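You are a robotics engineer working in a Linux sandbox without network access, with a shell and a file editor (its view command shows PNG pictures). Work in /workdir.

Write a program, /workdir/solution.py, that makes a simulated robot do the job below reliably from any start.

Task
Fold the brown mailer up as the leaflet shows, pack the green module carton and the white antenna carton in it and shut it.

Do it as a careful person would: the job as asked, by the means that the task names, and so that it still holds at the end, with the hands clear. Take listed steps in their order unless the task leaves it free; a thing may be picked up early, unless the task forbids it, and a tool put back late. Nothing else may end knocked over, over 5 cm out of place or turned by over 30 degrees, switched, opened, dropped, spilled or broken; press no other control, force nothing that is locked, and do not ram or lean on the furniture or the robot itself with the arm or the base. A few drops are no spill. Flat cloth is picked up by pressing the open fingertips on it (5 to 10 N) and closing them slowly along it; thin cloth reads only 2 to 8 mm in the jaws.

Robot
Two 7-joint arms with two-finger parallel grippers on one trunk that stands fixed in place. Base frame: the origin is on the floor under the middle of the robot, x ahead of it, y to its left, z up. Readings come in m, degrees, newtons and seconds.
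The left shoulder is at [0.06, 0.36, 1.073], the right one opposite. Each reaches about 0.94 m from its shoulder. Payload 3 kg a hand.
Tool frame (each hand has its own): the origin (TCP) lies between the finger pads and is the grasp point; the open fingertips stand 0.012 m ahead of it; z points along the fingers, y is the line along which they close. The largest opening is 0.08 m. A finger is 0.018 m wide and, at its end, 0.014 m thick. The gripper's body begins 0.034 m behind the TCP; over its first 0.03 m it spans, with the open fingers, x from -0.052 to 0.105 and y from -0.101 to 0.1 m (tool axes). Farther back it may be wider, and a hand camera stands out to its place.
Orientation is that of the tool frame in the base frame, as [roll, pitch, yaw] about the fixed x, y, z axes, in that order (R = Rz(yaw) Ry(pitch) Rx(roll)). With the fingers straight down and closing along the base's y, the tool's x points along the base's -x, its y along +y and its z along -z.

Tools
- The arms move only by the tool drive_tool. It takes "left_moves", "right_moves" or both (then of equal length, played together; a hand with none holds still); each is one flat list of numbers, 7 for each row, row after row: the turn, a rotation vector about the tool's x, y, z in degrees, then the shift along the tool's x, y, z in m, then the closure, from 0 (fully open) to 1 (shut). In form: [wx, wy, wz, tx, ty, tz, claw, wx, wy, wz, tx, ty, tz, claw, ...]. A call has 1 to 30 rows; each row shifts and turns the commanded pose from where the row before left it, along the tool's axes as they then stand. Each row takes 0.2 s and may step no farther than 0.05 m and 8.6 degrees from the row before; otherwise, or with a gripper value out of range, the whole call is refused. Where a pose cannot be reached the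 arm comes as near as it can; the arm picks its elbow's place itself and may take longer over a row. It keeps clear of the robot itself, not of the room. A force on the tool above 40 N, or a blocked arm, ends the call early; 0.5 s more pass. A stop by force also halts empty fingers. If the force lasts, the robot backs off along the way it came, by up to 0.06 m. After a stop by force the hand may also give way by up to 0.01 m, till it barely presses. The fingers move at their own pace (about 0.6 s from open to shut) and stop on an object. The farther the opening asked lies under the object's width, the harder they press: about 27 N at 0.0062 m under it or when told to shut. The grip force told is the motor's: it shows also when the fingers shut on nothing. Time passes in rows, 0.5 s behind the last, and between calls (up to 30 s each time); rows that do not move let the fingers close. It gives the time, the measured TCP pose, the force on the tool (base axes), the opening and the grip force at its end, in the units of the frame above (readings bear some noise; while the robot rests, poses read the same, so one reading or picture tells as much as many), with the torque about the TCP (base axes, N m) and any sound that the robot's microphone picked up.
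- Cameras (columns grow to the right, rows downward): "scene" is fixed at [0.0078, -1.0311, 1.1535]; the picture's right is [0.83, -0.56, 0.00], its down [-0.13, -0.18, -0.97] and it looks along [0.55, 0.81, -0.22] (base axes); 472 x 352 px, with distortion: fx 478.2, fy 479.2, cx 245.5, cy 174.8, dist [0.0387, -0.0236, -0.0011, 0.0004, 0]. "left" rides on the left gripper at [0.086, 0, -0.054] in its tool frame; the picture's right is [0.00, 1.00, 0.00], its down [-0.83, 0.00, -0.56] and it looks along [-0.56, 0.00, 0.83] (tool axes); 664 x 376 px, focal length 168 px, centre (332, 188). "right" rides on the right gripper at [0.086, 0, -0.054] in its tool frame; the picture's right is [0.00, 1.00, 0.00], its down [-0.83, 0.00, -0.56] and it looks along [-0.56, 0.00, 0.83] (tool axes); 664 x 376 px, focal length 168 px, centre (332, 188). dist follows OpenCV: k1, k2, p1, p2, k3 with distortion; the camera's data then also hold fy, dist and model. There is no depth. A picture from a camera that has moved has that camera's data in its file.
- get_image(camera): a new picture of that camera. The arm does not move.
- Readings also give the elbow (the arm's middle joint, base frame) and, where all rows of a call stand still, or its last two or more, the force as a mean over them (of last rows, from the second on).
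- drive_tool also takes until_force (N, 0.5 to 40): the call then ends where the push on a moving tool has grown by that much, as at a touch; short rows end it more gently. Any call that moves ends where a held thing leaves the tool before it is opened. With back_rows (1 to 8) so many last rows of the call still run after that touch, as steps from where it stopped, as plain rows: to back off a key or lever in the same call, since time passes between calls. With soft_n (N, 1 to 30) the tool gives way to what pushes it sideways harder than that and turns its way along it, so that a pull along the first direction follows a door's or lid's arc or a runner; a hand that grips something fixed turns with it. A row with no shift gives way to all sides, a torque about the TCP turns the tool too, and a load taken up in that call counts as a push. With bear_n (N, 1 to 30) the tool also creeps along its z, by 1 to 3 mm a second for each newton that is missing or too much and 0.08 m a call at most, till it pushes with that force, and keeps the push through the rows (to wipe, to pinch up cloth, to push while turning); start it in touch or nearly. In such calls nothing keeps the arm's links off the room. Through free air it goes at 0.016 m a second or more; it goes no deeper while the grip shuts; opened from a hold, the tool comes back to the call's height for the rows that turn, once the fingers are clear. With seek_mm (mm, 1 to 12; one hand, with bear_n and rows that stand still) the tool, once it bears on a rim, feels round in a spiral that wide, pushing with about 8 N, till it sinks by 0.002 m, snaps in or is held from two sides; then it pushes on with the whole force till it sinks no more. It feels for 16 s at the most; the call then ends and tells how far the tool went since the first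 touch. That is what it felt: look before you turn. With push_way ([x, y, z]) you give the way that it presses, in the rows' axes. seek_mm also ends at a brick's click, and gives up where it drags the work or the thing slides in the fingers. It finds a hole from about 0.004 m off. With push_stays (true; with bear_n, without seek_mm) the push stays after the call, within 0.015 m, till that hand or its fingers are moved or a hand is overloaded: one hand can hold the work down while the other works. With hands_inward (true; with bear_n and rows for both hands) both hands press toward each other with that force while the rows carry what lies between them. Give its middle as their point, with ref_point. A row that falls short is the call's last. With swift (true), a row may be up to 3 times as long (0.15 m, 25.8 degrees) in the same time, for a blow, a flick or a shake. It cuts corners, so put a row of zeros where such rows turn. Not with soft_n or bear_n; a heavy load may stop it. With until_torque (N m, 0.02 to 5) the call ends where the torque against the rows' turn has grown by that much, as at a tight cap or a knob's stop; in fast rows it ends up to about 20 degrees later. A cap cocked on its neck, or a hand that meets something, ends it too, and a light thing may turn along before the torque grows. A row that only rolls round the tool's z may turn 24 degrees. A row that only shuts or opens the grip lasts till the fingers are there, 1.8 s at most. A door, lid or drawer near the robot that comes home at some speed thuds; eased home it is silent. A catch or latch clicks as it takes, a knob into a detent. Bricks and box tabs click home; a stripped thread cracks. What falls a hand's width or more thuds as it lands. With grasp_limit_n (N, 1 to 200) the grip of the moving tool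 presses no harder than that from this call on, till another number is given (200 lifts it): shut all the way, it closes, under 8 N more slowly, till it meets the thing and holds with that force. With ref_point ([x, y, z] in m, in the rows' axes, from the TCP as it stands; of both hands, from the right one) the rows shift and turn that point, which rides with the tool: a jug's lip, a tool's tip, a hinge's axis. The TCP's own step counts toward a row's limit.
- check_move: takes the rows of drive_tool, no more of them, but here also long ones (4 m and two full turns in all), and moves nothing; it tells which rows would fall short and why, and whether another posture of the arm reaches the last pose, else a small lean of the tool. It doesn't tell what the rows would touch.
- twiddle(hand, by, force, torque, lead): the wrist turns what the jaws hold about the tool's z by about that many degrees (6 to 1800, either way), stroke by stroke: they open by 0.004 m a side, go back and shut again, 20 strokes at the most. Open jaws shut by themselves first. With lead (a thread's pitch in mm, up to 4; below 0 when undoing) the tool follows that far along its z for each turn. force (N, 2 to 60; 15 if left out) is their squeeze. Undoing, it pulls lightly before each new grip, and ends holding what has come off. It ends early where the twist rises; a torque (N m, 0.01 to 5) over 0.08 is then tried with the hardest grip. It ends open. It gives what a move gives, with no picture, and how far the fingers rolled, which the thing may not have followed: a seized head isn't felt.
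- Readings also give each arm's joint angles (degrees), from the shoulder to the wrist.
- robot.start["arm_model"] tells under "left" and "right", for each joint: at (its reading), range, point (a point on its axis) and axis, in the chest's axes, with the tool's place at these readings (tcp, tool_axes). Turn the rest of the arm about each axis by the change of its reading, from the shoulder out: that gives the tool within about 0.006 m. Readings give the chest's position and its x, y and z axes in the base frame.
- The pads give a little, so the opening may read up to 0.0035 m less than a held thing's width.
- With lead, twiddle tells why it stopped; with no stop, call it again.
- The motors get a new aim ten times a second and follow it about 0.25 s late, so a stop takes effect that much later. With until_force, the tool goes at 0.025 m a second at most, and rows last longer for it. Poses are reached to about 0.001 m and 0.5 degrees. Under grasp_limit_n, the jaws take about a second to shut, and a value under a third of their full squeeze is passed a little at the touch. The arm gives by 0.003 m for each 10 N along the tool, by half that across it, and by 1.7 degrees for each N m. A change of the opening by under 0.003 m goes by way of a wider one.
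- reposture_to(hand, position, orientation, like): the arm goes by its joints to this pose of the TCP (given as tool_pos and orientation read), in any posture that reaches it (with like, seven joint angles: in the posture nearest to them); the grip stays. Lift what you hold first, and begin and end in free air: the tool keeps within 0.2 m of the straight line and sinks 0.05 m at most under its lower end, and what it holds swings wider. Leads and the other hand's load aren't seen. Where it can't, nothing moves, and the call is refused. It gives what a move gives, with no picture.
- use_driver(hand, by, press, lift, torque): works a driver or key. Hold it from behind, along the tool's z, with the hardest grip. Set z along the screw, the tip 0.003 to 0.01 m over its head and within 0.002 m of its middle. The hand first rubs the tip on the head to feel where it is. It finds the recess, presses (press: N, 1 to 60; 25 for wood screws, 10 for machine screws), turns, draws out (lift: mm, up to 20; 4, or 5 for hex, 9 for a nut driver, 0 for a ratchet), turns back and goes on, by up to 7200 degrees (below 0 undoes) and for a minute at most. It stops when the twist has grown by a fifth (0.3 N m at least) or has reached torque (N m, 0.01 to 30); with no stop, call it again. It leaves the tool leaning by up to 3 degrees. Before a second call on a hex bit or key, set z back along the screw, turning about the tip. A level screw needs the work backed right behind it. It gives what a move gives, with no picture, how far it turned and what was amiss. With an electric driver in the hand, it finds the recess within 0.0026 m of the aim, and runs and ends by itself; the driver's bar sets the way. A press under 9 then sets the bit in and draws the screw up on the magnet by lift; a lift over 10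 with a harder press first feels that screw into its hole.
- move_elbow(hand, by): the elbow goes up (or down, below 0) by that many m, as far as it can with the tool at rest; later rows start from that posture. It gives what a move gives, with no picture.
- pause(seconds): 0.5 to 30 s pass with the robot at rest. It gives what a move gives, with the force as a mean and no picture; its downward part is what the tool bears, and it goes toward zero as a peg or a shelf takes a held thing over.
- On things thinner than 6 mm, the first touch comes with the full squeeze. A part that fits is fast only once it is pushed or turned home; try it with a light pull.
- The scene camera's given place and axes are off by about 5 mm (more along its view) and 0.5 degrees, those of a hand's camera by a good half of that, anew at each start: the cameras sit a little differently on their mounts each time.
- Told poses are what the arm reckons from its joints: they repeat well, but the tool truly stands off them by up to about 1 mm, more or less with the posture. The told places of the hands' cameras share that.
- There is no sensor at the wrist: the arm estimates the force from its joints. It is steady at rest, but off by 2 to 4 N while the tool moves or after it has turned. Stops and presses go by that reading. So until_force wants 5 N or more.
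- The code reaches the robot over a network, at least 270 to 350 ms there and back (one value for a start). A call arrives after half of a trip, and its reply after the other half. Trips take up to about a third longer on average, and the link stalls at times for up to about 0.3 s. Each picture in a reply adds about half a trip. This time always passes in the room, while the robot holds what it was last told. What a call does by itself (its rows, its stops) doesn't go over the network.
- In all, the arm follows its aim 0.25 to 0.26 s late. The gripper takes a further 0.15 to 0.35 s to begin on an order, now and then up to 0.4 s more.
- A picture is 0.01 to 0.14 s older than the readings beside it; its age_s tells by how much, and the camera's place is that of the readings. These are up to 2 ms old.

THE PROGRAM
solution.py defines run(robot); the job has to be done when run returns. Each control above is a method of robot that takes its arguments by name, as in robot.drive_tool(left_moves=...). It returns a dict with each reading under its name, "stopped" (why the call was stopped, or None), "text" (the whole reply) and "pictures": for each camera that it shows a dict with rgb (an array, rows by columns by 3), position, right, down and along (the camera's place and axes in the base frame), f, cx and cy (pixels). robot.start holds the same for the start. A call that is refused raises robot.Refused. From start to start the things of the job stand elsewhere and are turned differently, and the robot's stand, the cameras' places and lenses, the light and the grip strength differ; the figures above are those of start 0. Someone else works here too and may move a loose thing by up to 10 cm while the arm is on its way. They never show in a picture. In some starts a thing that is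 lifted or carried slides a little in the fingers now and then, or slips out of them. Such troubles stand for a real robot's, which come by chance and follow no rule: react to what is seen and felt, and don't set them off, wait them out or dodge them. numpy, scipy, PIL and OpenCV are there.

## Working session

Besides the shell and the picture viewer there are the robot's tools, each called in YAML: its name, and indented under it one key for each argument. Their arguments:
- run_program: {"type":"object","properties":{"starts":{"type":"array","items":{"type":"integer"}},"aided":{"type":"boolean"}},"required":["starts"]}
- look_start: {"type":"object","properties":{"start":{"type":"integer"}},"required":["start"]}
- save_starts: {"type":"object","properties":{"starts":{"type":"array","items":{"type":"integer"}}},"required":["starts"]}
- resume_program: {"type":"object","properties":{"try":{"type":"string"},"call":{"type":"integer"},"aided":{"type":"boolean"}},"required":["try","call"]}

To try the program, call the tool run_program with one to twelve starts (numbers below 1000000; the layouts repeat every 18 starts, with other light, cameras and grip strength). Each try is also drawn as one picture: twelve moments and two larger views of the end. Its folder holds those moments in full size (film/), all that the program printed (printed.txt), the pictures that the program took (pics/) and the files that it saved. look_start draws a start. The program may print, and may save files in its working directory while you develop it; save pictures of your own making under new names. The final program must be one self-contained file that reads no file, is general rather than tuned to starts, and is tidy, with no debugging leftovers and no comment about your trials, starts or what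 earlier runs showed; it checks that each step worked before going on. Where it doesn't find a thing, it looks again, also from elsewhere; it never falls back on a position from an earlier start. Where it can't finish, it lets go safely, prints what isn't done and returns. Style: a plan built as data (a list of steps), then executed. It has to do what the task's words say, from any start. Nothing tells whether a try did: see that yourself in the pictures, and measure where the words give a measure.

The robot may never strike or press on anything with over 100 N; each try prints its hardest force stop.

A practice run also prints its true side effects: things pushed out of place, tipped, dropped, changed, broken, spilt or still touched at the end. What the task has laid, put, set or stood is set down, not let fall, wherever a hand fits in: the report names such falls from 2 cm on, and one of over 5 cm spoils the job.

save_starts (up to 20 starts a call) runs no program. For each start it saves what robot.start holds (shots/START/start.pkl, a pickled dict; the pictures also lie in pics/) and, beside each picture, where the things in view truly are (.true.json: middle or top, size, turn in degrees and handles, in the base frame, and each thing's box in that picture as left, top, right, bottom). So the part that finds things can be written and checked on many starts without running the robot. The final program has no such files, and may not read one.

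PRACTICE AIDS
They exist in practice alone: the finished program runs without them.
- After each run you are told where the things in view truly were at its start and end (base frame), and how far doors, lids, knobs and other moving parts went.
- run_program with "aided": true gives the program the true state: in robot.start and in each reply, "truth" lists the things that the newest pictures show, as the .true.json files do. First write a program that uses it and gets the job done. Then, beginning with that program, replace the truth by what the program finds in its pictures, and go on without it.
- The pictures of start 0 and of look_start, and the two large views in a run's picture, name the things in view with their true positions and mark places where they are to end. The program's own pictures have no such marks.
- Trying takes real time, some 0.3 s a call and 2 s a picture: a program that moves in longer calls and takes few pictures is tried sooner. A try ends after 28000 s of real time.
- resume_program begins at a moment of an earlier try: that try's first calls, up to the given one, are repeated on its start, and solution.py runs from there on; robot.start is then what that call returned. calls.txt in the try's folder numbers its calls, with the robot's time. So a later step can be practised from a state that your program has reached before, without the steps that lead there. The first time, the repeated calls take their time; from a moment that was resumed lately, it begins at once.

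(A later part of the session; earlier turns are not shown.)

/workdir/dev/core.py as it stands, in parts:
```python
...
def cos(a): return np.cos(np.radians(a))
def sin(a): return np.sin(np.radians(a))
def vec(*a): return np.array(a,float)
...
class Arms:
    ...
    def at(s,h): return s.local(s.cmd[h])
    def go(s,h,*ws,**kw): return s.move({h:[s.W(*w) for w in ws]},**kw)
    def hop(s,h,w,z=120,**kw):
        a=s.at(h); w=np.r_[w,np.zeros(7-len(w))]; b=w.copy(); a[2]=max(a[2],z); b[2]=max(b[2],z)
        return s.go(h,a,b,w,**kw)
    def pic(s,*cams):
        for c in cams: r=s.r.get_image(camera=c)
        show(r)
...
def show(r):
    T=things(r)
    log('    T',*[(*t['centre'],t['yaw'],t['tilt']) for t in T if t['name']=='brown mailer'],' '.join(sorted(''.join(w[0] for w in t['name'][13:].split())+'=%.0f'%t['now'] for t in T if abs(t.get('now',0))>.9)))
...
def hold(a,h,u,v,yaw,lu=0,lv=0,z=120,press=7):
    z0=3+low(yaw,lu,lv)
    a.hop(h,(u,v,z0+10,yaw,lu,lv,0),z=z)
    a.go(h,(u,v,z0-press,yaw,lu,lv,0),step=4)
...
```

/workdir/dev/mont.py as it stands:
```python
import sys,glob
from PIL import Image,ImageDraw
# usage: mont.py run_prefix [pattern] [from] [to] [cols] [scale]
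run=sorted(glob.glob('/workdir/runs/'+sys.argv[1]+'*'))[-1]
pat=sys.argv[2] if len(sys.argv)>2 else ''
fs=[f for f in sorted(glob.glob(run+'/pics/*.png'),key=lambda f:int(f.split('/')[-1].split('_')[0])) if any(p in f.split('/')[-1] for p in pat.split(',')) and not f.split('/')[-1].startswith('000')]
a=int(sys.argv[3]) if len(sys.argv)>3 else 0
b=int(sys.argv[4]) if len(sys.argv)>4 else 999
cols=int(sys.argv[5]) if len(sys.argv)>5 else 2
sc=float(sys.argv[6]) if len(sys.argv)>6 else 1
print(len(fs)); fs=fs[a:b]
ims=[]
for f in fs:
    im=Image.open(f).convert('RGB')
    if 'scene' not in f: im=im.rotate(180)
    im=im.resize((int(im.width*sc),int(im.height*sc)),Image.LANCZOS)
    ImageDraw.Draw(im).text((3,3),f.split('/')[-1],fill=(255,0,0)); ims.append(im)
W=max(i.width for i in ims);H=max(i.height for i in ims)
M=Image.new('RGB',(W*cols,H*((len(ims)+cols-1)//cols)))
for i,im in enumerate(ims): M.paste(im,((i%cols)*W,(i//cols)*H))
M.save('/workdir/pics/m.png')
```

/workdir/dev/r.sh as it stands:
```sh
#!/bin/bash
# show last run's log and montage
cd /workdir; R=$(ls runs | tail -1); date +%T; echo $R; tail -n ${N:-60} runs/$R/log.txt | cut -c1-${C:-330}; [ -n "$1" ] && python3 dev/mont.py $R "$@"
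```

run_program:
  starts: [11]
  aided: true

```text
start 11: the program ran to its end; ended at 100 s after 42 calls; force stops 0; side effects: trial box is still touched; picture: runs/014_start11/film.png
truly, at the start (base frame, m): brown mailer middle [0.557, 0.126, 0.741], turned -152.0 degrees; green module carton middle [0.462, 0.331, 0.749], turned 138.0 degrees; brown mailer inside top [0.559, 0.122, 0.743], turned -152.0 degrees; white antenna carton middle [0.419, -0.148, 0.749], turned -172.0 degrees; brown mailer front wall middle [0.514, 0.208, 0.741], turned to 0.0 degrees (shut 90.0, open 0.0); brown mailer left front ear middle [0.623, 0.264, 0.741], turned to -0.0 degrees (shut 90.0, open 0.0); brown mailer right back ear middle [0.491, -0.012, 0.741], turned to 0.0 degrees (shut 90.0, open 0.0); brown mailer right lid wing middle [0.546, -0.09, 0.741], turned to 0.0 degrees (shut 90.0, open 0.0); brown mailer right front ear middle [0.406, 0.15, 0.741], turned to -0.0 degrees (shut 90.0, open 0.0); brown mailer left outer wall middle [0.672, 0.186, 0.741], turned to 0.0 degrees (shut 90.0, open 0.0); brown mailer right wall top middle [0.411, 0.049, 0.741], turned to 0.0 degrees (shut 90.0, open 0.0); brown mailer right outer wall middle [0.442, 0.065, 0.741], turned to 0.0 degrees (shut 90.0, open 0.0); brown mailer left wall top middle [0.703, 0.203, 0.741], turned to 0.0 degrees (shut 90.0, open 0.0); brown mailer right inner wall middle [0.381, 0.033, 0.741], turned to 0.0 degrees (shut 90.0, open 0.0); blue test plug middle [0.609, 0.505, 0.746], turned 90.0 degrees; brown mailer back wall middle [0.6, 0.043, 0.741], turned to -0.0 degrees (shut 90.0, open 0.0)
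truly, at the end (base frame, m): brown mailer middle [0.557, 0.126, 0.741], turned -152.0 degrees; green module carton middle [0.462, 0.331, 0.749], turned 138.0 degrees; brown mailer inside top [0.559, 0.122, 0.743], turned -152.0 degrees; white antenna carton middle [0.419, -0.148, 0.749], turned -172.0 degrees; brown mailer front wall middle [0.514, 0.208, 0.742], turned to 0.0 degrees (shut 90.0, open 0.0); brown mailer lid middle [0.643, -0.037, 0.742], turned to -0.0 degrees (shut 90.0, open 0.0); brown mailer tuck flap middle [0.683, -0.112, 0.755], turned to 28.5 degrees (shut 90.0, open 0.0); brown mailer right lid wing middle [0.546, -0.09, 0.742], turned to 0.1 degrees (shut 90.0, open 0.0); brown mailer left lid wing middle [0.741, 0.013, 0.742], turned to 0.1 degrees (shut 90.0, open 0.0); brown mailer right front ear middle [0.406, 0.15, 0.742], turned to 0.0 degrees (shut 90.0, open 0.0); brown mailer left front ear middle [0.623, 0.264, 0.742], turned to 0.0 degrees (shut 90.0, open 0.0); brown mailer back wall middle [0.601, 0.044, 0.742], turned to 0.0 degrees (shut 90.0, open 0.0); brown mailer right outer wall middle [0.442, 0.065, 0.742], turned to 0.0 degrees (shut 90.0, open 0.0); brown mailer left outer wall middle [0.672, 0.187, 0.742], turned to 0.0 degrees (shut 90.0, open 0.0); brown mailer right wall top middle [0.412, 0.049, 0.742], turned to -0.0 degrees (shut 90.0, open 0.0); brown mailer left wall top middle [0.703, 0.203, 0.742], turned to -0.0 degrees (shut 90.0, open 0.0)
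truly, parts that move: brown mailer front wall turns from 90 (shut) to 0 (open) degrees: 0 at the start, 0 to 0 on the way, 0 at the end; brown mailer left front ear turns from 90 (shut) to 0 (open) degrees: -0 at the start, -0 to -0 on the way, 0 at the end; brown mailer right back ear turns from 90 (shut) to 0 (open) degrees: 0 at the start, 0 to 0.1 on the way, 0.1 at the end; brown mailer right lid wing turns from 90 (shut) to 0 (open) degrees: 0 at the start, 0 to 0.1 on the way, 0.1 at the end; brown mailer right front ear turns from 90 (shut) to 0 (open) degrees: -0 at the start, -0 to -0 on the way, 0 at the end; brown mailer left outer wall turns from 90 (shut) to 0 (open) degrees: 0 at the start, 0 to 0 on the way, 0 at the end; brown mailer right wall top turns from 90 (shut) to 0 (open) degrees: 0 at the start, 0 to 0 on the way, -0 at the end; brown mailer right outer wall turns from 90 (shut) to 0 (open) degrees: 0 at the start, 0 to 0 on the way, 0 at the end
```

```bash
cd /workdir; N=80 dev/r.sh scene,right 0 99 3 .8
```

```text
01:03:53
014_start11
    T (0.557, 0.126, 0.741, -152.0, 0) 
pose [557.  125.7 740. ] -152.22196215576437 12
6.9 l 0 135 16 0 0 -20 0
8.7 l 0 135 -1 0 0 -20 0 err [-0.4  0.5  7.1  0.2  0.2 -0.1]
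13.6 r -0 300 150 180 0 0 0
    T (0.557, 0.126, 0.742, -152.0, 0) 
16.1 r 0 316 8 180 0 0 0
17.9 r 0 316 -2 180 0 0 0 err [ 0.5  0.3  3.9 -0.3  0.1 -0. ]
   table 1.4000182770405443
18.9 r 0 316 1 180 0 0 0
20.5 r 0 311 1 180 0 0 0 err [ 1.2  1.4  0.2 -0.3  0.1 -0. ]
21.5 r 0 310 1 180 0 0 0 err [ 1.3  0.3  0.  -0.3  0.1  0.1]
22.6 r 0 309 1 180 0 0 0 err [ 1.3  1.2 -0.  -0.3 -0.   0. ]
23.6 r 0 308 1 180 0 0 0 err [ 1.2  2.2  0.  -0.4  0.1 -0. ]
28.4 r 0 270 55 180 0 0 0
    T (0.557, 0.126, 0.742, -152.0, 0) tf=24
30.4 r -0 326 60 180 0 0 0
    T (0.557, 0.126, 0.742, -152.0, 0) tf=24
32.6 l 0 -40 15 0 0 -15 0
34.5 l 0 -40 -2 0 0 -15 0 err [ 0.4  0.   7.   0.1  0.2 -0.2]
36.5 r 0 306 20 180 -0 30 0
38.7 r 0 275 36 180 -0 30 0 err [ 0.9 10.3  8.1 -0.3  0.4 -0.2]
    T (0.557, 0.126, 0.741, -152.0, 0) tf=53
43.5 r 0 208 11 180 0 0 0 err [ 0.   0.8  1.7 -0.1  0.2 -0. ]
    T (0.557, 0.126, 0.741, -152.0, 0) tf=170
46.8 r 0 316 35 180 -0 30 0
    T (0.557, 0.126, 0.741, -152.0, 0) tf=89
    T (0.557, 0.126, 0.741, -152.0, 0) tf=89
50.3 r 0 213 45 180 0 0 0
53.5 r 0 248 44 180 0 0 0
    T (0.557, 0.126, 0.741, -152.0, 0) tf=71
[1.0, 1.3, -2.7]
59.5 r -0 218 43 180 0 0 0
    T (0.557, 0.126, 0.741, -152.0, 0) tf=71
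[1.6, 1.8, -2.9]
65.5 r -0 265 34 180 0 0 0
    T (0.557, 0.126, 0.741, -152.0, 0) tf=45
[-0.2, 0.0, -1.1]
71.5 r -0 218 43 180 0 0 0
    T (0.557, 0.126, 0.741, -152.0, 0) tf=69
[0.1, -0.3, -2.0]
77.5 r -0 276 18 180 0 0 0
    T (0.557, 0.126, 0.741, -152.0, 0) tf=18
[1.2, 2.1, 0.2]
83.7 r -0 218 43 180 0 0 0
    T (0.557, 0.126, 0.741, -152.0, 0) tf=46
[1.4, 0.5, -3.4]
89.7 r -0 279 5 180 0 0 0
    T (0.557, 0.126, 0.741, -152.0, 0) tf=1
[2.1, 0.9, -0.9]
95.7 r -0 218 43 180 0 0 0
    T (0.557, 0.126, 0.741, -152.0, 0) tf=28
[1.9, 1.2, -2.1]
    T (0.557, 0.126, 0.741, -152.0, 0) tf=28
5
```

```bash
cd /workdir; sed -n 18,24p runs/014*/calls.txt | tr '\n' ';'; cat dev/core.py > solution.py; cat >> solution.py <<'E'
@guarded
def run(a):
    a.O=vec(557,125.7,740);a.A=-152.22
    hold(a,-1,0,-45,0,0,-10,z=20)
    a.hop(1,(0,243.5,80,90,0,0,50),z=100)
    a.pic('left')
    a.go(1,(0,243.5,46,90,0,0,50))
    a.go(1,(0,243.5,46,90,0,0,0))
    def C(t,lean):
        return (0,61.5+182*cos(t)+44*sin(lean),2+182*sin(t)+44*cos(lean),90,0,lean,0)
    show(a.go(1,*[C(t,0) for t in range(0,31,5)]))
    a.pic('scene','left')
    show(a.go(1,*[C(t,0) for t in range(30,61,5)]))
    a.pic('scene')
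    show(a.go(1,*[C(t,(t-60)*1.5) for t in range(60,91,5)]))
    a.pic('scene')
    show(a.go(1,*[C(t,45) for t in range(90,106,5)]))
    a.pic('scene')
    show(a.go(1,*[C(t,30) for t in range(100,49,-5)]))
    w=a.at(1);w[6]=70
    show(a.go(1,w))
    w[2]+=60;w[1]+=30
    show(a.go(1,w))
    a.pic('scene')
    show(a.r.pause(seconds=10))
E
```

```text
18 36.5 s drive_tool;19 38.7 s drive_tool;20 43.5 s drive_tool;21 46.8 s drive_tool;22 47.1 s get_image;23 47.5 s get_image;24 50.3 s drive_tool;
```

resume_program:
  try: "014_start11"
  call: 21
  aided: true

```text
start 11: the program ran to its end; ended at 89 s after 20 calls; force stops 0; side effects: trial box is still touched; picture: runs/015_start11/film.png
truly, at the start (base frame, m): brown mailer middle [0.557, 0.126, 0.741], turned -152.0 degrees; green module carton middle [0.462, 0.331, 0.749], turned 138.0 degrees; brown mailer inside top [0.559, 0.122, 0.743], turned -152.0 degrees; white antenna carton middle [0.419, -0.148, 0.749], turned -172.0 degrees; brown mailer front wall middle [0.514, 0.208, 0.741], turned to 0.0 degrees (shut 90.0, open 0.0); brown mailer left front ear middle [0.623, 0.264, 0.741], turned to -0.0 degrees (shut 90.0, open 0.0); brown mailer right back ear middle [0.491, -0.012, 0.741], turned to 0.0 degrees (shut 90.0, open 0.0); brown mailer right lid wing middle [0.546, -0.09, 0.741], turned to 0.0 degrees (shut 90.0, open 0.0); brown mailer right front ear middle [0.406, 0.15, 0.741], turned to -0.0 degrees (shut 90.0, open 0.0); brown mailer left outer wall middle [0.672, 0.186, 0.741], turned to 0.0 degrees (shut 90.0, open 0.0); brown mailer right wall top middle [0.411, 0.049, 0.741], turned to 0.0 degrees (shut 90.0, open 0.0); brown mailer right outer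 wall middle [0.442, 0.065, 0.741], turned to 0.0 degrees (shut 90.0, open 0.0); brown mailer left wall top middle [0.703, 0.203, 0.741], turned to 0.0 degrees (shut 90.0, open 0.0); brown mailer right inner wall middle [0.381, 0.033, 0.741], turned to 0.0 degrees (shut 90.0, open 0.0); blue test plug middle [0.609, 0.505, 0.746], turned 90.0 degrees; brown mailer back wall middle [0.6, 0.043, 0.741], turned to -0.0 degrees (shut 90.0, open 0.0)
truly, at the end (base frame, m): brown mailer middle [0.558, 0.126, 0.741], turned -152.0 degrees; green module carton middle [0.462, 0.331, 0.749], turned 138.0 degrees; brown mailer inside top [0.56, 0.122, 0.743], turned -152.0 degrees; white antenna carton middle [0.419, -0.148, 0.749], turned -172.0 degrees; brown mailer front wall middle [0.515, 0.208, 0.742], turned to 1.3 degrees (shut 90.0, open 0.0); brown mailer tuck flap middle [0.655, -0.057, 0.894], turned to 9.1 degrees (shut 90.0, open 0.0); brown mailer back wall middle [0.598, 0.051, 0.764], turned to 44.7 degrees (shut 90.0, open 0.0); brown mailer right front ear middle [0.407, 0.15, 0.742], turned to 0.1 degrees (shut 90.0, open 0.0); brown mailer left front ear middle [0.624, 0.264, 0.742], turned to 0.1 degrees (shut 90.0, open 0.0); brown mailer right outer wall middle [0.443, 0.065, 0.742], turned to 0.6 degrees (shut 90.0, open 0.0); brown mailer left outer wall middle [0.673, 0.186, 0.742], turned to 0.5 degrees (shut 90.0, open 0.0); brown mailer right wall top middle [0.413, 0.049, 0.742], turned to -0.0 degrees (shut 90.0, open 0.0); brown mailer left wall top middle [0.704, 0.203, 0.742], turned to -0.0 degrees (shut 90.0, open 0.0); brown mailer right back ear middle [0.489, -0.005, 0.763], turned to 0.1 degrees (shut 90.0, open 0.0); brown mailer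 left back ear middle [0.705, 0.11, 0.763], turned to 0.1 degrees (shut 90.0, open 0.0); brown mailer lid middle [0.628, -0.005, 0.829], turned to 0.8 degrees (shut 90.0, open 0.0)
truly, parts that move: brown mailer front wall turns from 90 (shut) to 0 (open) degrees: 0 at the start, 0 to 2.4 on the way, 1.3 at the end; brown mailer left front ear turns from 90 (shut) to 0 (open) degrees: -0 at the start, -0 to 0.1 on the way, 0.1 at the end; brown mailer right back ear turns from 90 (shut) to 0 (open) degrees: 0 at the start, 0 to 0.1 on the way, 0.1 at the end; brown mailer right lid wing turns from 90 (shut) to 0 (open) degrees: 0 at the start, 0 to 0.1 on the way, 0.1 at the end; brown mailer right front ear turns from 90 (shut) to 0 (open) degrees: -0 at the start, -0 to 0.1 on the way, 0.1 at the end; brown mailer left outer wall turns from 90 (shut) to 0 (open) degrees: 0 at the start, 0 to 0.5 on the way, 0.5 at the end; brown mailer right wall top turns from 90 (shut) to 0 (open) degrees: 0 at the start, 0 to 0 on the way, -0 at the end; brown mailer right outer wall turns from 90 (shut) to 0 (open) degrees: 0 at the start, 0 to 0.6 on the way, 0.6 at the end
```

```bash
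cd /workdir; N=80 dev/r.sh scene 0 99 3 1
```

```text
01:07:58
015_start11
48.2 l -0 -45 15 0 0 -10 0 err [ 0.3  0.2 -7.5 -0.1 -0.5  0.2]
50.0 l -0 -45 -2 0 0 -10 0 err [ 0.1  0.2  6.6 -0.2  0.1  0.4]
55.7 r -0 244 80 90 0 0 50
    T (0.557, 0.126, 0.741, -152.0, 0) tf=89
57.2 r -0 244 46 90 0 0 50
58.8 r -0 244 46 90 0 0 0 w 2.4
61.0 r -0 219 137 90 0 0 0 err [-0.6  1.2 -0.7 -0.1 -0.  -0.3] w 2.4
    T (0.557, 0.126, 0.744, -152.0, 2) bw=19 fw=2 l=11 tf=59
    T (0.557, 0.126, 0.743, -152.0, 2) bw=20 fw=2 l=11 tf=59
64.1 r 0 152 204 90 0 0 0 w 2.4
    T (0.557, 0.126, 0.742, -152.0, 0) bw=52 fw=2 l=10 tf=29
    T (0.557, 0.126, 0.742, -152.0, 0) bw=52 fw=2 l=10 tf=29
68.1 r -0 93 215 90 -0 45 0 w 2.4
    T (0.558, 0.126, 0.741, -152.0, 0) bw=84 fw=1 l=9 tf=-47
    T (0.558, 0.126, 0.741, -152.0, 0) bw=84 fw=1 l=9 tf=-48
70.2 r 0 46 209 90 -0 45 0 w 2.4
    T (0.558, 0.126, 0.741, -152.0, 0) bw=99 fw=1 l=8 tf=-63
    T (0.558, 0.126, 0.741, -152.0, 0) bw=100 fw=1 l=8 tf=-63
74.0 r -0 200 180 90 0 30 0 err [-1.4  0.7  0.4 -0.1  0.1 -0.1] w 2.4
    T (0.558, 0.126, 0.741, -152.0, 0) bw=48 fw=1 l=2 tf=9
75.9 r -0 200 180 90 -0 30 70 w 69.6
    T (0.558, 0.126, 0.741, -152.0, 0) bw=45 fw=1 tf=9
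77.8 r -0 230 240 90 -0 30 70 err [-1.5 -0.5 -0.2  0.  -0.  -0.2] w 69.6
    T (0.558, 0.126, 0.741, -152.0, 0) bw=45 fw=1 tf=9
    T (0.558, 0.126, 0.741, -152.0, 0) bw=45 fw=1 tf=9
    T (0.558, 0.126, 0.741, -152.0, 0) bw=45 fw=1 tf=9
5
```

View /workdir/pics/m.png

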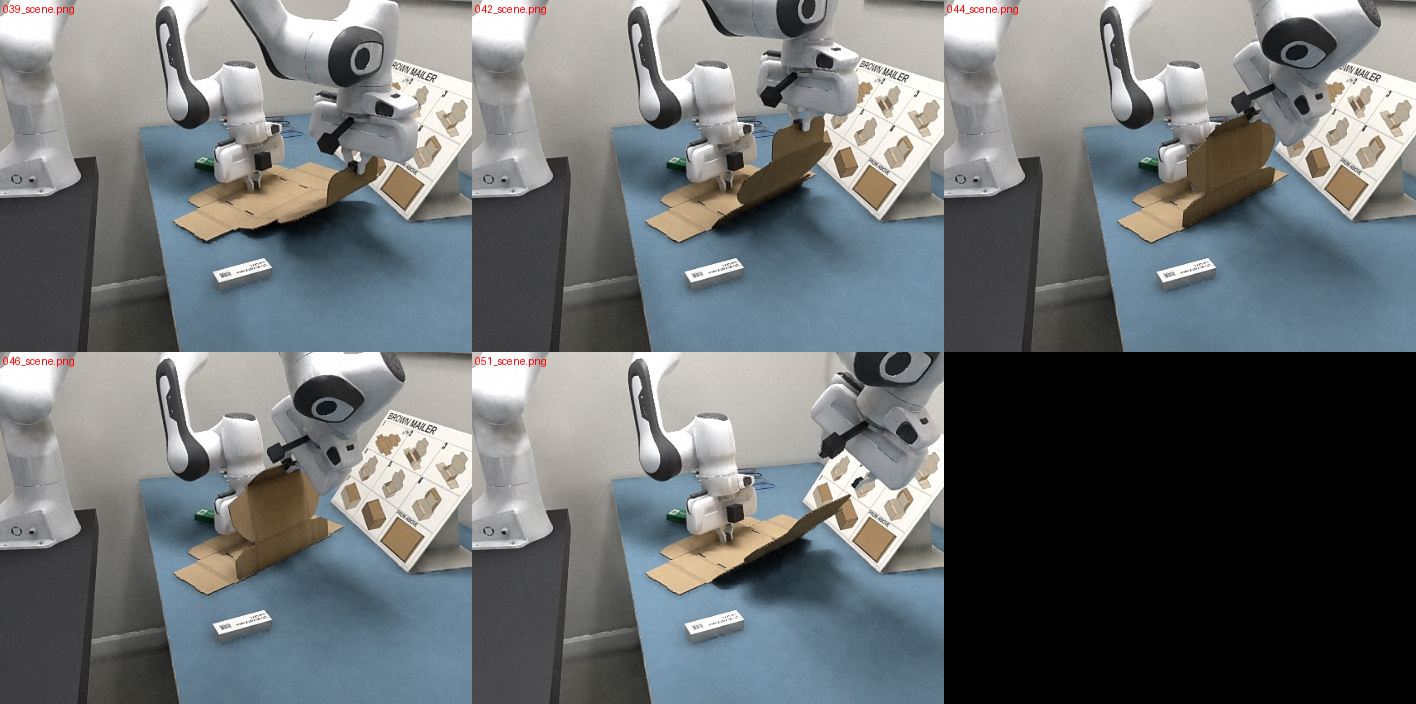

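```bash
cd /workdir && cat dev/core.py && cat dev/r.sh dev/mont.py dev/rect.py && ls . runs
```

```text
import numpy as np, cv2, json, os, time
from scipy.spatial.transform import Rotation as Rot
np.set_printoptions(precision=1,suppress=True,linewidth=200)
def log(*a):
    open('log.txt','a').write(' '.join(str(x) for x in a)+'\n')
def cos(a): return np.cos(np.radians(a))
def sin(a): return np.sin(np.radians(a))
def vec(*a): return np.array(a,float)
def turn(v): return Rot.from_rotvec(np.asarray(v,float),degrees=True).as_matrix()
def rz(a): return turn([0,0,a])
DOWN=np.diag([-1.,1,-1])
HAND={1:'right',-1:'left'}
TIP=12.
def tool_axes(w):
    """w = x, y, z, yaw, lean x, lean y"""
    return turn([-w[5],w[4],0])@rz(w[3])@DOWN
def way_of(p,R,s):
    up=-R[:,2]; n=np.hypot(*up[:2])
    lean=up[:2]/max(n,1e-9)*np.degrees(np.arctan2(n,up[2]))
    Z=turn([-lean[1],lean[0],0]).T@R@DOWN
    yaw=np.degrees(np.arctan2(Z[1,0],Z[0,0]))
    yaw=(yaw-80*s+180)%360-180+80*s
    return np.r_[p+TIP*R[:,2],yaw,lean]
class Stopped(Exception): pass
class Arms:
    """ways: fingertip centre (mm, base), yaw, lean x, lean y, opening mm"""
    def __init__(s,robot):
        s.r=robot; s.last=robot.start
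        if 'left_tool_pos' not in s.last: s.last=robot.pause(seconds=.5)
        s.cmd={h:np.r_[s.seen(h),round(s.width(h))] for h in HAND}
    def width(s,h): return s.last[HAND[h]+'_grip_width']*1000
    def seen(s,h):
        return way_of(np.array(s.last[HAND[h]+'_tool_pos'])*1000,Rot.from_euler('xyz',s.last[HAND[h]+'_orientation'],degrees=True).as_matrix(),h)
    def move(s,paths,step=40,turnstep=7,**kw):
        dense={h:[s.cmd[h]] for h in paths}
        for ws in zip(*paths.values()):
            d=[w-dense[h][-1] for h,w in zip(paths,ws)]
            n=int(np.ceil(max(max(np.linalg.norm(e[:3])/step,(abs(e[3])+np.hypot(*e[4:6]))/turnstep,.5) for e in d)))
            for h,e in zip(paths,d):
                a=dense[h][-1]; dense[h]+=[a+e*(i+1)/n for i in range(n)]
        rows={}
        for h,ws in dense.items():
            rows[h]=[]
            for a,b in zip(ws,ws[1:]):
                A,B=tool_axes(a),tool_axes(b)
                rows[h].append(np.r_[Rot.from_matrix(A.T@B).as_rotvec(degrees=True),A.T@(b[:3]-TIP*B[:,2]-a[:3]+TIP*A[:,2])/1000,np.clip(1-b[6]/80,0,1)])
        N=len(ws)-1
        for i in range(0,N,30):
            s.last=s.r.drive_tool(**{HAND[h]+'_moves':np.ravel(rows[h][i:i+30]).tolist() for h in rows},**kw)
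            if 'sound' in s.last['text']: log('   SOUND',[l for l in s.last['text'].split('\n') if 'sound' in l])
            short=any(np.linalg.norm(s.seen(h)[:3]-dense[h][min(i+30,N)][:3])>14 for h in dense)
            if s.last['stopped'] or short or not s.last['text'].startswith('t:'):
                log('STOP',s.last['stopped'],[l for l in s.last['text'].split('\n') if not l.startswith(('left_','right_','chest')) or 'joint' in l],[s.local(np.r_[s.seen(h),0]) for h in dense])
                for h in HAND: s.cmd[h]=np.r_[s.seen(h),s.cmd[h][6]]
                raise Stopped(s.last['stopped'])
        for h in dense:
            s.cmd[h]=dense[h][-1]
            e=s.local(np.r_[s.seen(h),0])[:6]-s.local(s.cmd[h])[:6]
            log(s.last['t'],HAND[h][0],' '.join('%.0f'%x for x in s.local(s.cmd[h])),*(['err',e] if abs(e).max()>1.2 else []),*(['w',round(s.width(h),1)] if abs(s.width(h)-s.cmd[h][6])>.4 else []))
        return s.last
    # box frame
    O=vec(0,0,740); A=-90.
    def W(s,u,v,z,yaw=0,lu=0,lv=0,gap=0):
        B=rz(s.A)
        return np.r_[s.O+B@vec(u,v,z),yaw+s.A+90,(B@vec(lu,lv,0))[:2],gap]
    def local(s,w):
        B=rz(s.A).T
        return np.r_[B@(w[:3]-s.O),w[3]-s.A-90,(B@vec(w[4],w[5],0))[:2],w[6]]
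    def at(s,h): return s.local(s.cmd[h])
    def go(s,h,*ws,**kw): return s.move({h:[s.W(*w) for w in ws]},**kw)
    def hop(s,h,w,z=120,**kw):
        a=s.at(h); w=np.r_[w,np.zeros(7-len(w))]; b=w.copy(); a[2]=max(a[2],z); b[2]=max(b[2],z)
        return s.go(h,a,b,w,**kw)
    def pic(s,*cams):
        for c in cams: r=s.r.get_image(camera=c)
        show(r)
def things(r):
    T=r.get('truth',[]); return T['things'] if isinstance(T,dict) else T
def show(r):
    T=things(r)
    log('    T',*[(*t['centre'],t['yaw'],t['tilt']) for t in T if t['name']=='brown mailer'],' '.join(sorted(''.join(w[0] for w in t['name'][13:].split())+'=%.0f'%t['now'] for t in T if abs(t.get('now',0))>.9)))
def low(yaw,lu,lv,gap=0):
    """how far the lowest fingertip corner lies under the tips' centre"""
    R=tool_axes([0,0,0,yaw+90,lu,lv])
    return 9*abs(R[2,0])+(14+gap/2)*abs(R[2,1])
def hold(a,h,u,v,yaw,lu=0,lv=0,z=120,press=7):
    z0=3+low(yaw,lu,lv)
    a.hop(h,(u,v,z0+10,yaw,lu,lv,0),z=z)
    a.go(h,(u,v,z0-press,yaw,lu,lv,0),step=4)
def edge_lift(a,h,hinge,d,L,yaw,top=72,z=100,bite=2.2):
    hinge=vec(*hinge);d=vec(*d)
    P=lambda r,z,t=0:(*(hinge+d*r),z,yaw,*(d*t),0)
    now=lambda:a.local(np.r_[a.seen(h),0])
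    a.hop(h,P(L+15,8),z=z)
    a.go(h,P(L+15,-2.5),step=2.5)
    z0=now()[2]; log('   table',z0)
    a.go(h,P(L+15,z0-.1))
    a.go(h,P(L+10,z0-.1),step=1.5)
    for r in np.arange(L+9,L,-1):
        a.go(h,P(r,z0-.1))
        e=(now()[:2]-hinge)@d
        if e-r>1.3: break
    hinge=hinge+d*(e-9-L)
    for ts in [np.r_[1,2,4,6,9,12,np.linspace(16,top,int(top/5))]]:
        show(a.go(h,*[P(9+(L-bite+t/60)*cos(t),z0-.1+(L-bite+t/60)*sin(t)) for t in ts]))
    show(a.go(h,P(L+25,L*sin(top)+5),step=10))
def sweep(a,h,hinge,d,L,yaw,top=172,wait=0):
    hinge=vec(*hinge);d=vec(*d)
    P=lambda r,z,t=0:(*(hinge+d*r),z,yaw,*(d*t),0)
    def C(th,r,t):
        x=r*cos(th)+1.5*sin(th); z=1.5+r*sin(th)-1.5*cos(th)
        return P(x+9*cos(t),z-9*sin(t),t)
    a.go(h,P(L+20,22,30),P(L+5,20,30))
    show(a.go(h,C(60,L-12,30),step=5))
    show(a.go(h,*[C(th,L-12,np.interp(th,[60,110,165],[30,30,0])) for th in np.linspace(65,top,20)]))
    if wait: a.r.pause(seconds=wait)
    show(a.go(h,*[C(th,L-12,np.interp(th,[60,110,165],[30,30,0])) for th in np.linspace(top,60,10)],P(L+15,35,30)))

FLAT={'':(0,0),'back wall':(0,92.7),'lid':(0,184),'tuck flap':(0,272.5),'front wall':(0,-92.7)}
PIV={'back wall':(0,61.5),'front wall':(0,-61.5)}
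for n,k in (('left',-1),('right',1)):
    FLAT.update({n+' inner wall':(199.5*k,0),n+' outer wall':(129.7*k,0),n+' wall top':(164.7*k,0)}); PIV[n+' outer wall']=(98.3*k,0)
def true_pose(a,flat=False):
    T=things(a.r.pause(seconds=.5)); p=[];q=[]
    for t in T:
        if not t['name'].startswith('brown mailer'): continue
        n=t['name'][13:]
        if n in FLAT and (flat or n==''): p.append(complex(*FLAT[n])); q.append(complex(*t['centre'][:2])*1000)
        if n in PIV: p.append(complex(*PIV[n])); q.append(complex(*t['pivot'][:2])*1000)
    p=np.array(p);q=np.array(q); r=((q-q.mean())*np.conj(p-p.mean())).sum(); r/=abs(r); o=q.mean()-r*p.mean()
    a.O=vec(o.real,o.imag,740); a.A=(np.degrees(np.angle(r))+270)%360-270; log('pose',a.O,a.A,len(p))
def guarded(f):
    def run(robot):
        a=Arms(robot)
        try: f(a)
        except Stopped: a.pic('left','right','scene')
    return run
#!/bin/bash
# show last run's log and montage
cd /workdir; R=$(ls runs | tail -1); date +%T; echo $R; tail -n ${N:-60} runs/$R/log.txt | cut -c1-${C:-330}; [ -n "$1" ] && python3 dev/mont.py $R "$@"
import sys,glob
from PIL import Image,ImageDraw
# usage: mont.py run_prefix [pattern] [from] [to] [cols] [scale]
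run=sorted(glob.glob('/workdir/runs/'+sys.argv[1]+'*'))[-1]
pat=sys.argv[2] if len(sys.argv)>2 else ''
fs=[f for f in sorted(glob.glob(run+'/pics/*.png'),key=lambda f:int(f.split('/')[-1].split('_')[0])) if any(p in f.split('/')[-1] for p in pat.split(',')) and not f.split('/')[-1].startswith('000')]
a=int(sys.argv[3]) if len(sys.argv)>3 else 0
b=int(sys.argv[4]) if len(sys.argv)>4 else 999
cols=int(sys.argv[5]) if len(sys.argv)>5 else 2
sc=float(sys.argv[6]) if len(sys.argv)>6 else 1
print(len(fs)); fs=fs[a:b]
ims=[]
for f in fs:
    im=Image.open(f).convert('RGB')
    if 'scene' not in f: im=im.rotate(180)
    im=im.resize((int(im.width*sc),int(im.height*sc)),Image.LANCZOS)
    ImageDraw.Draw(im).text((3,3),f.split('/')[-1],fill=(255,0,0)); ims.append(im)
W=max(i.width for i in ims);H=max(i.height for i in ims)
M=Image.new('RGB',(W*cols,H*((len(ims)+cols-1)//cols)))
for i,im in enumerate(ims): M.paste(im,((i%cols)*W,(i//cols)*H))
M.save('/workdir/pics/m.png')
import numpy as np, cv2, json
def load(f):
    c=json.load(open(f.replace('.png','.json'))); c={k:(np.array(v) if isinstance(v,list) else v) for k,v in c.items()}
    c['rgb']=cv2.imread(f)[...,::-1].copy(); return c
def proj(c,P):
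    d=P-c['position']; x=d@c['right'];y=d@c['down'];z=d@c['along']
    z=np.where(z>1e-3,z,1e-3)
    x=x/z;y=y/z
    if 'dist' in c:
        k1,k2,p1,p2,k3=c['dist']; r=x*x+y*y; q=1+k1*r+k2*r*r+k3*r**3
        x,y=x*q+2*p1*x*y+p2*(r+2*x*x),y*q+p1*(r+2*y*y)+2*p2*x*y
    return np.stack([c['cx']+c['f']*x,c['cy']+c.get('fy',c['f'])*y],-1)
.:
dev
pics
runs
shots
solution.py
start0
summ.py

runs:
002_start0
003_start0
004_start0
005_start0
006_start0
007_start0
008_start0
009_start0
010_start11
011_start11
012_start11
013_start11
014_start11
015_start11
```

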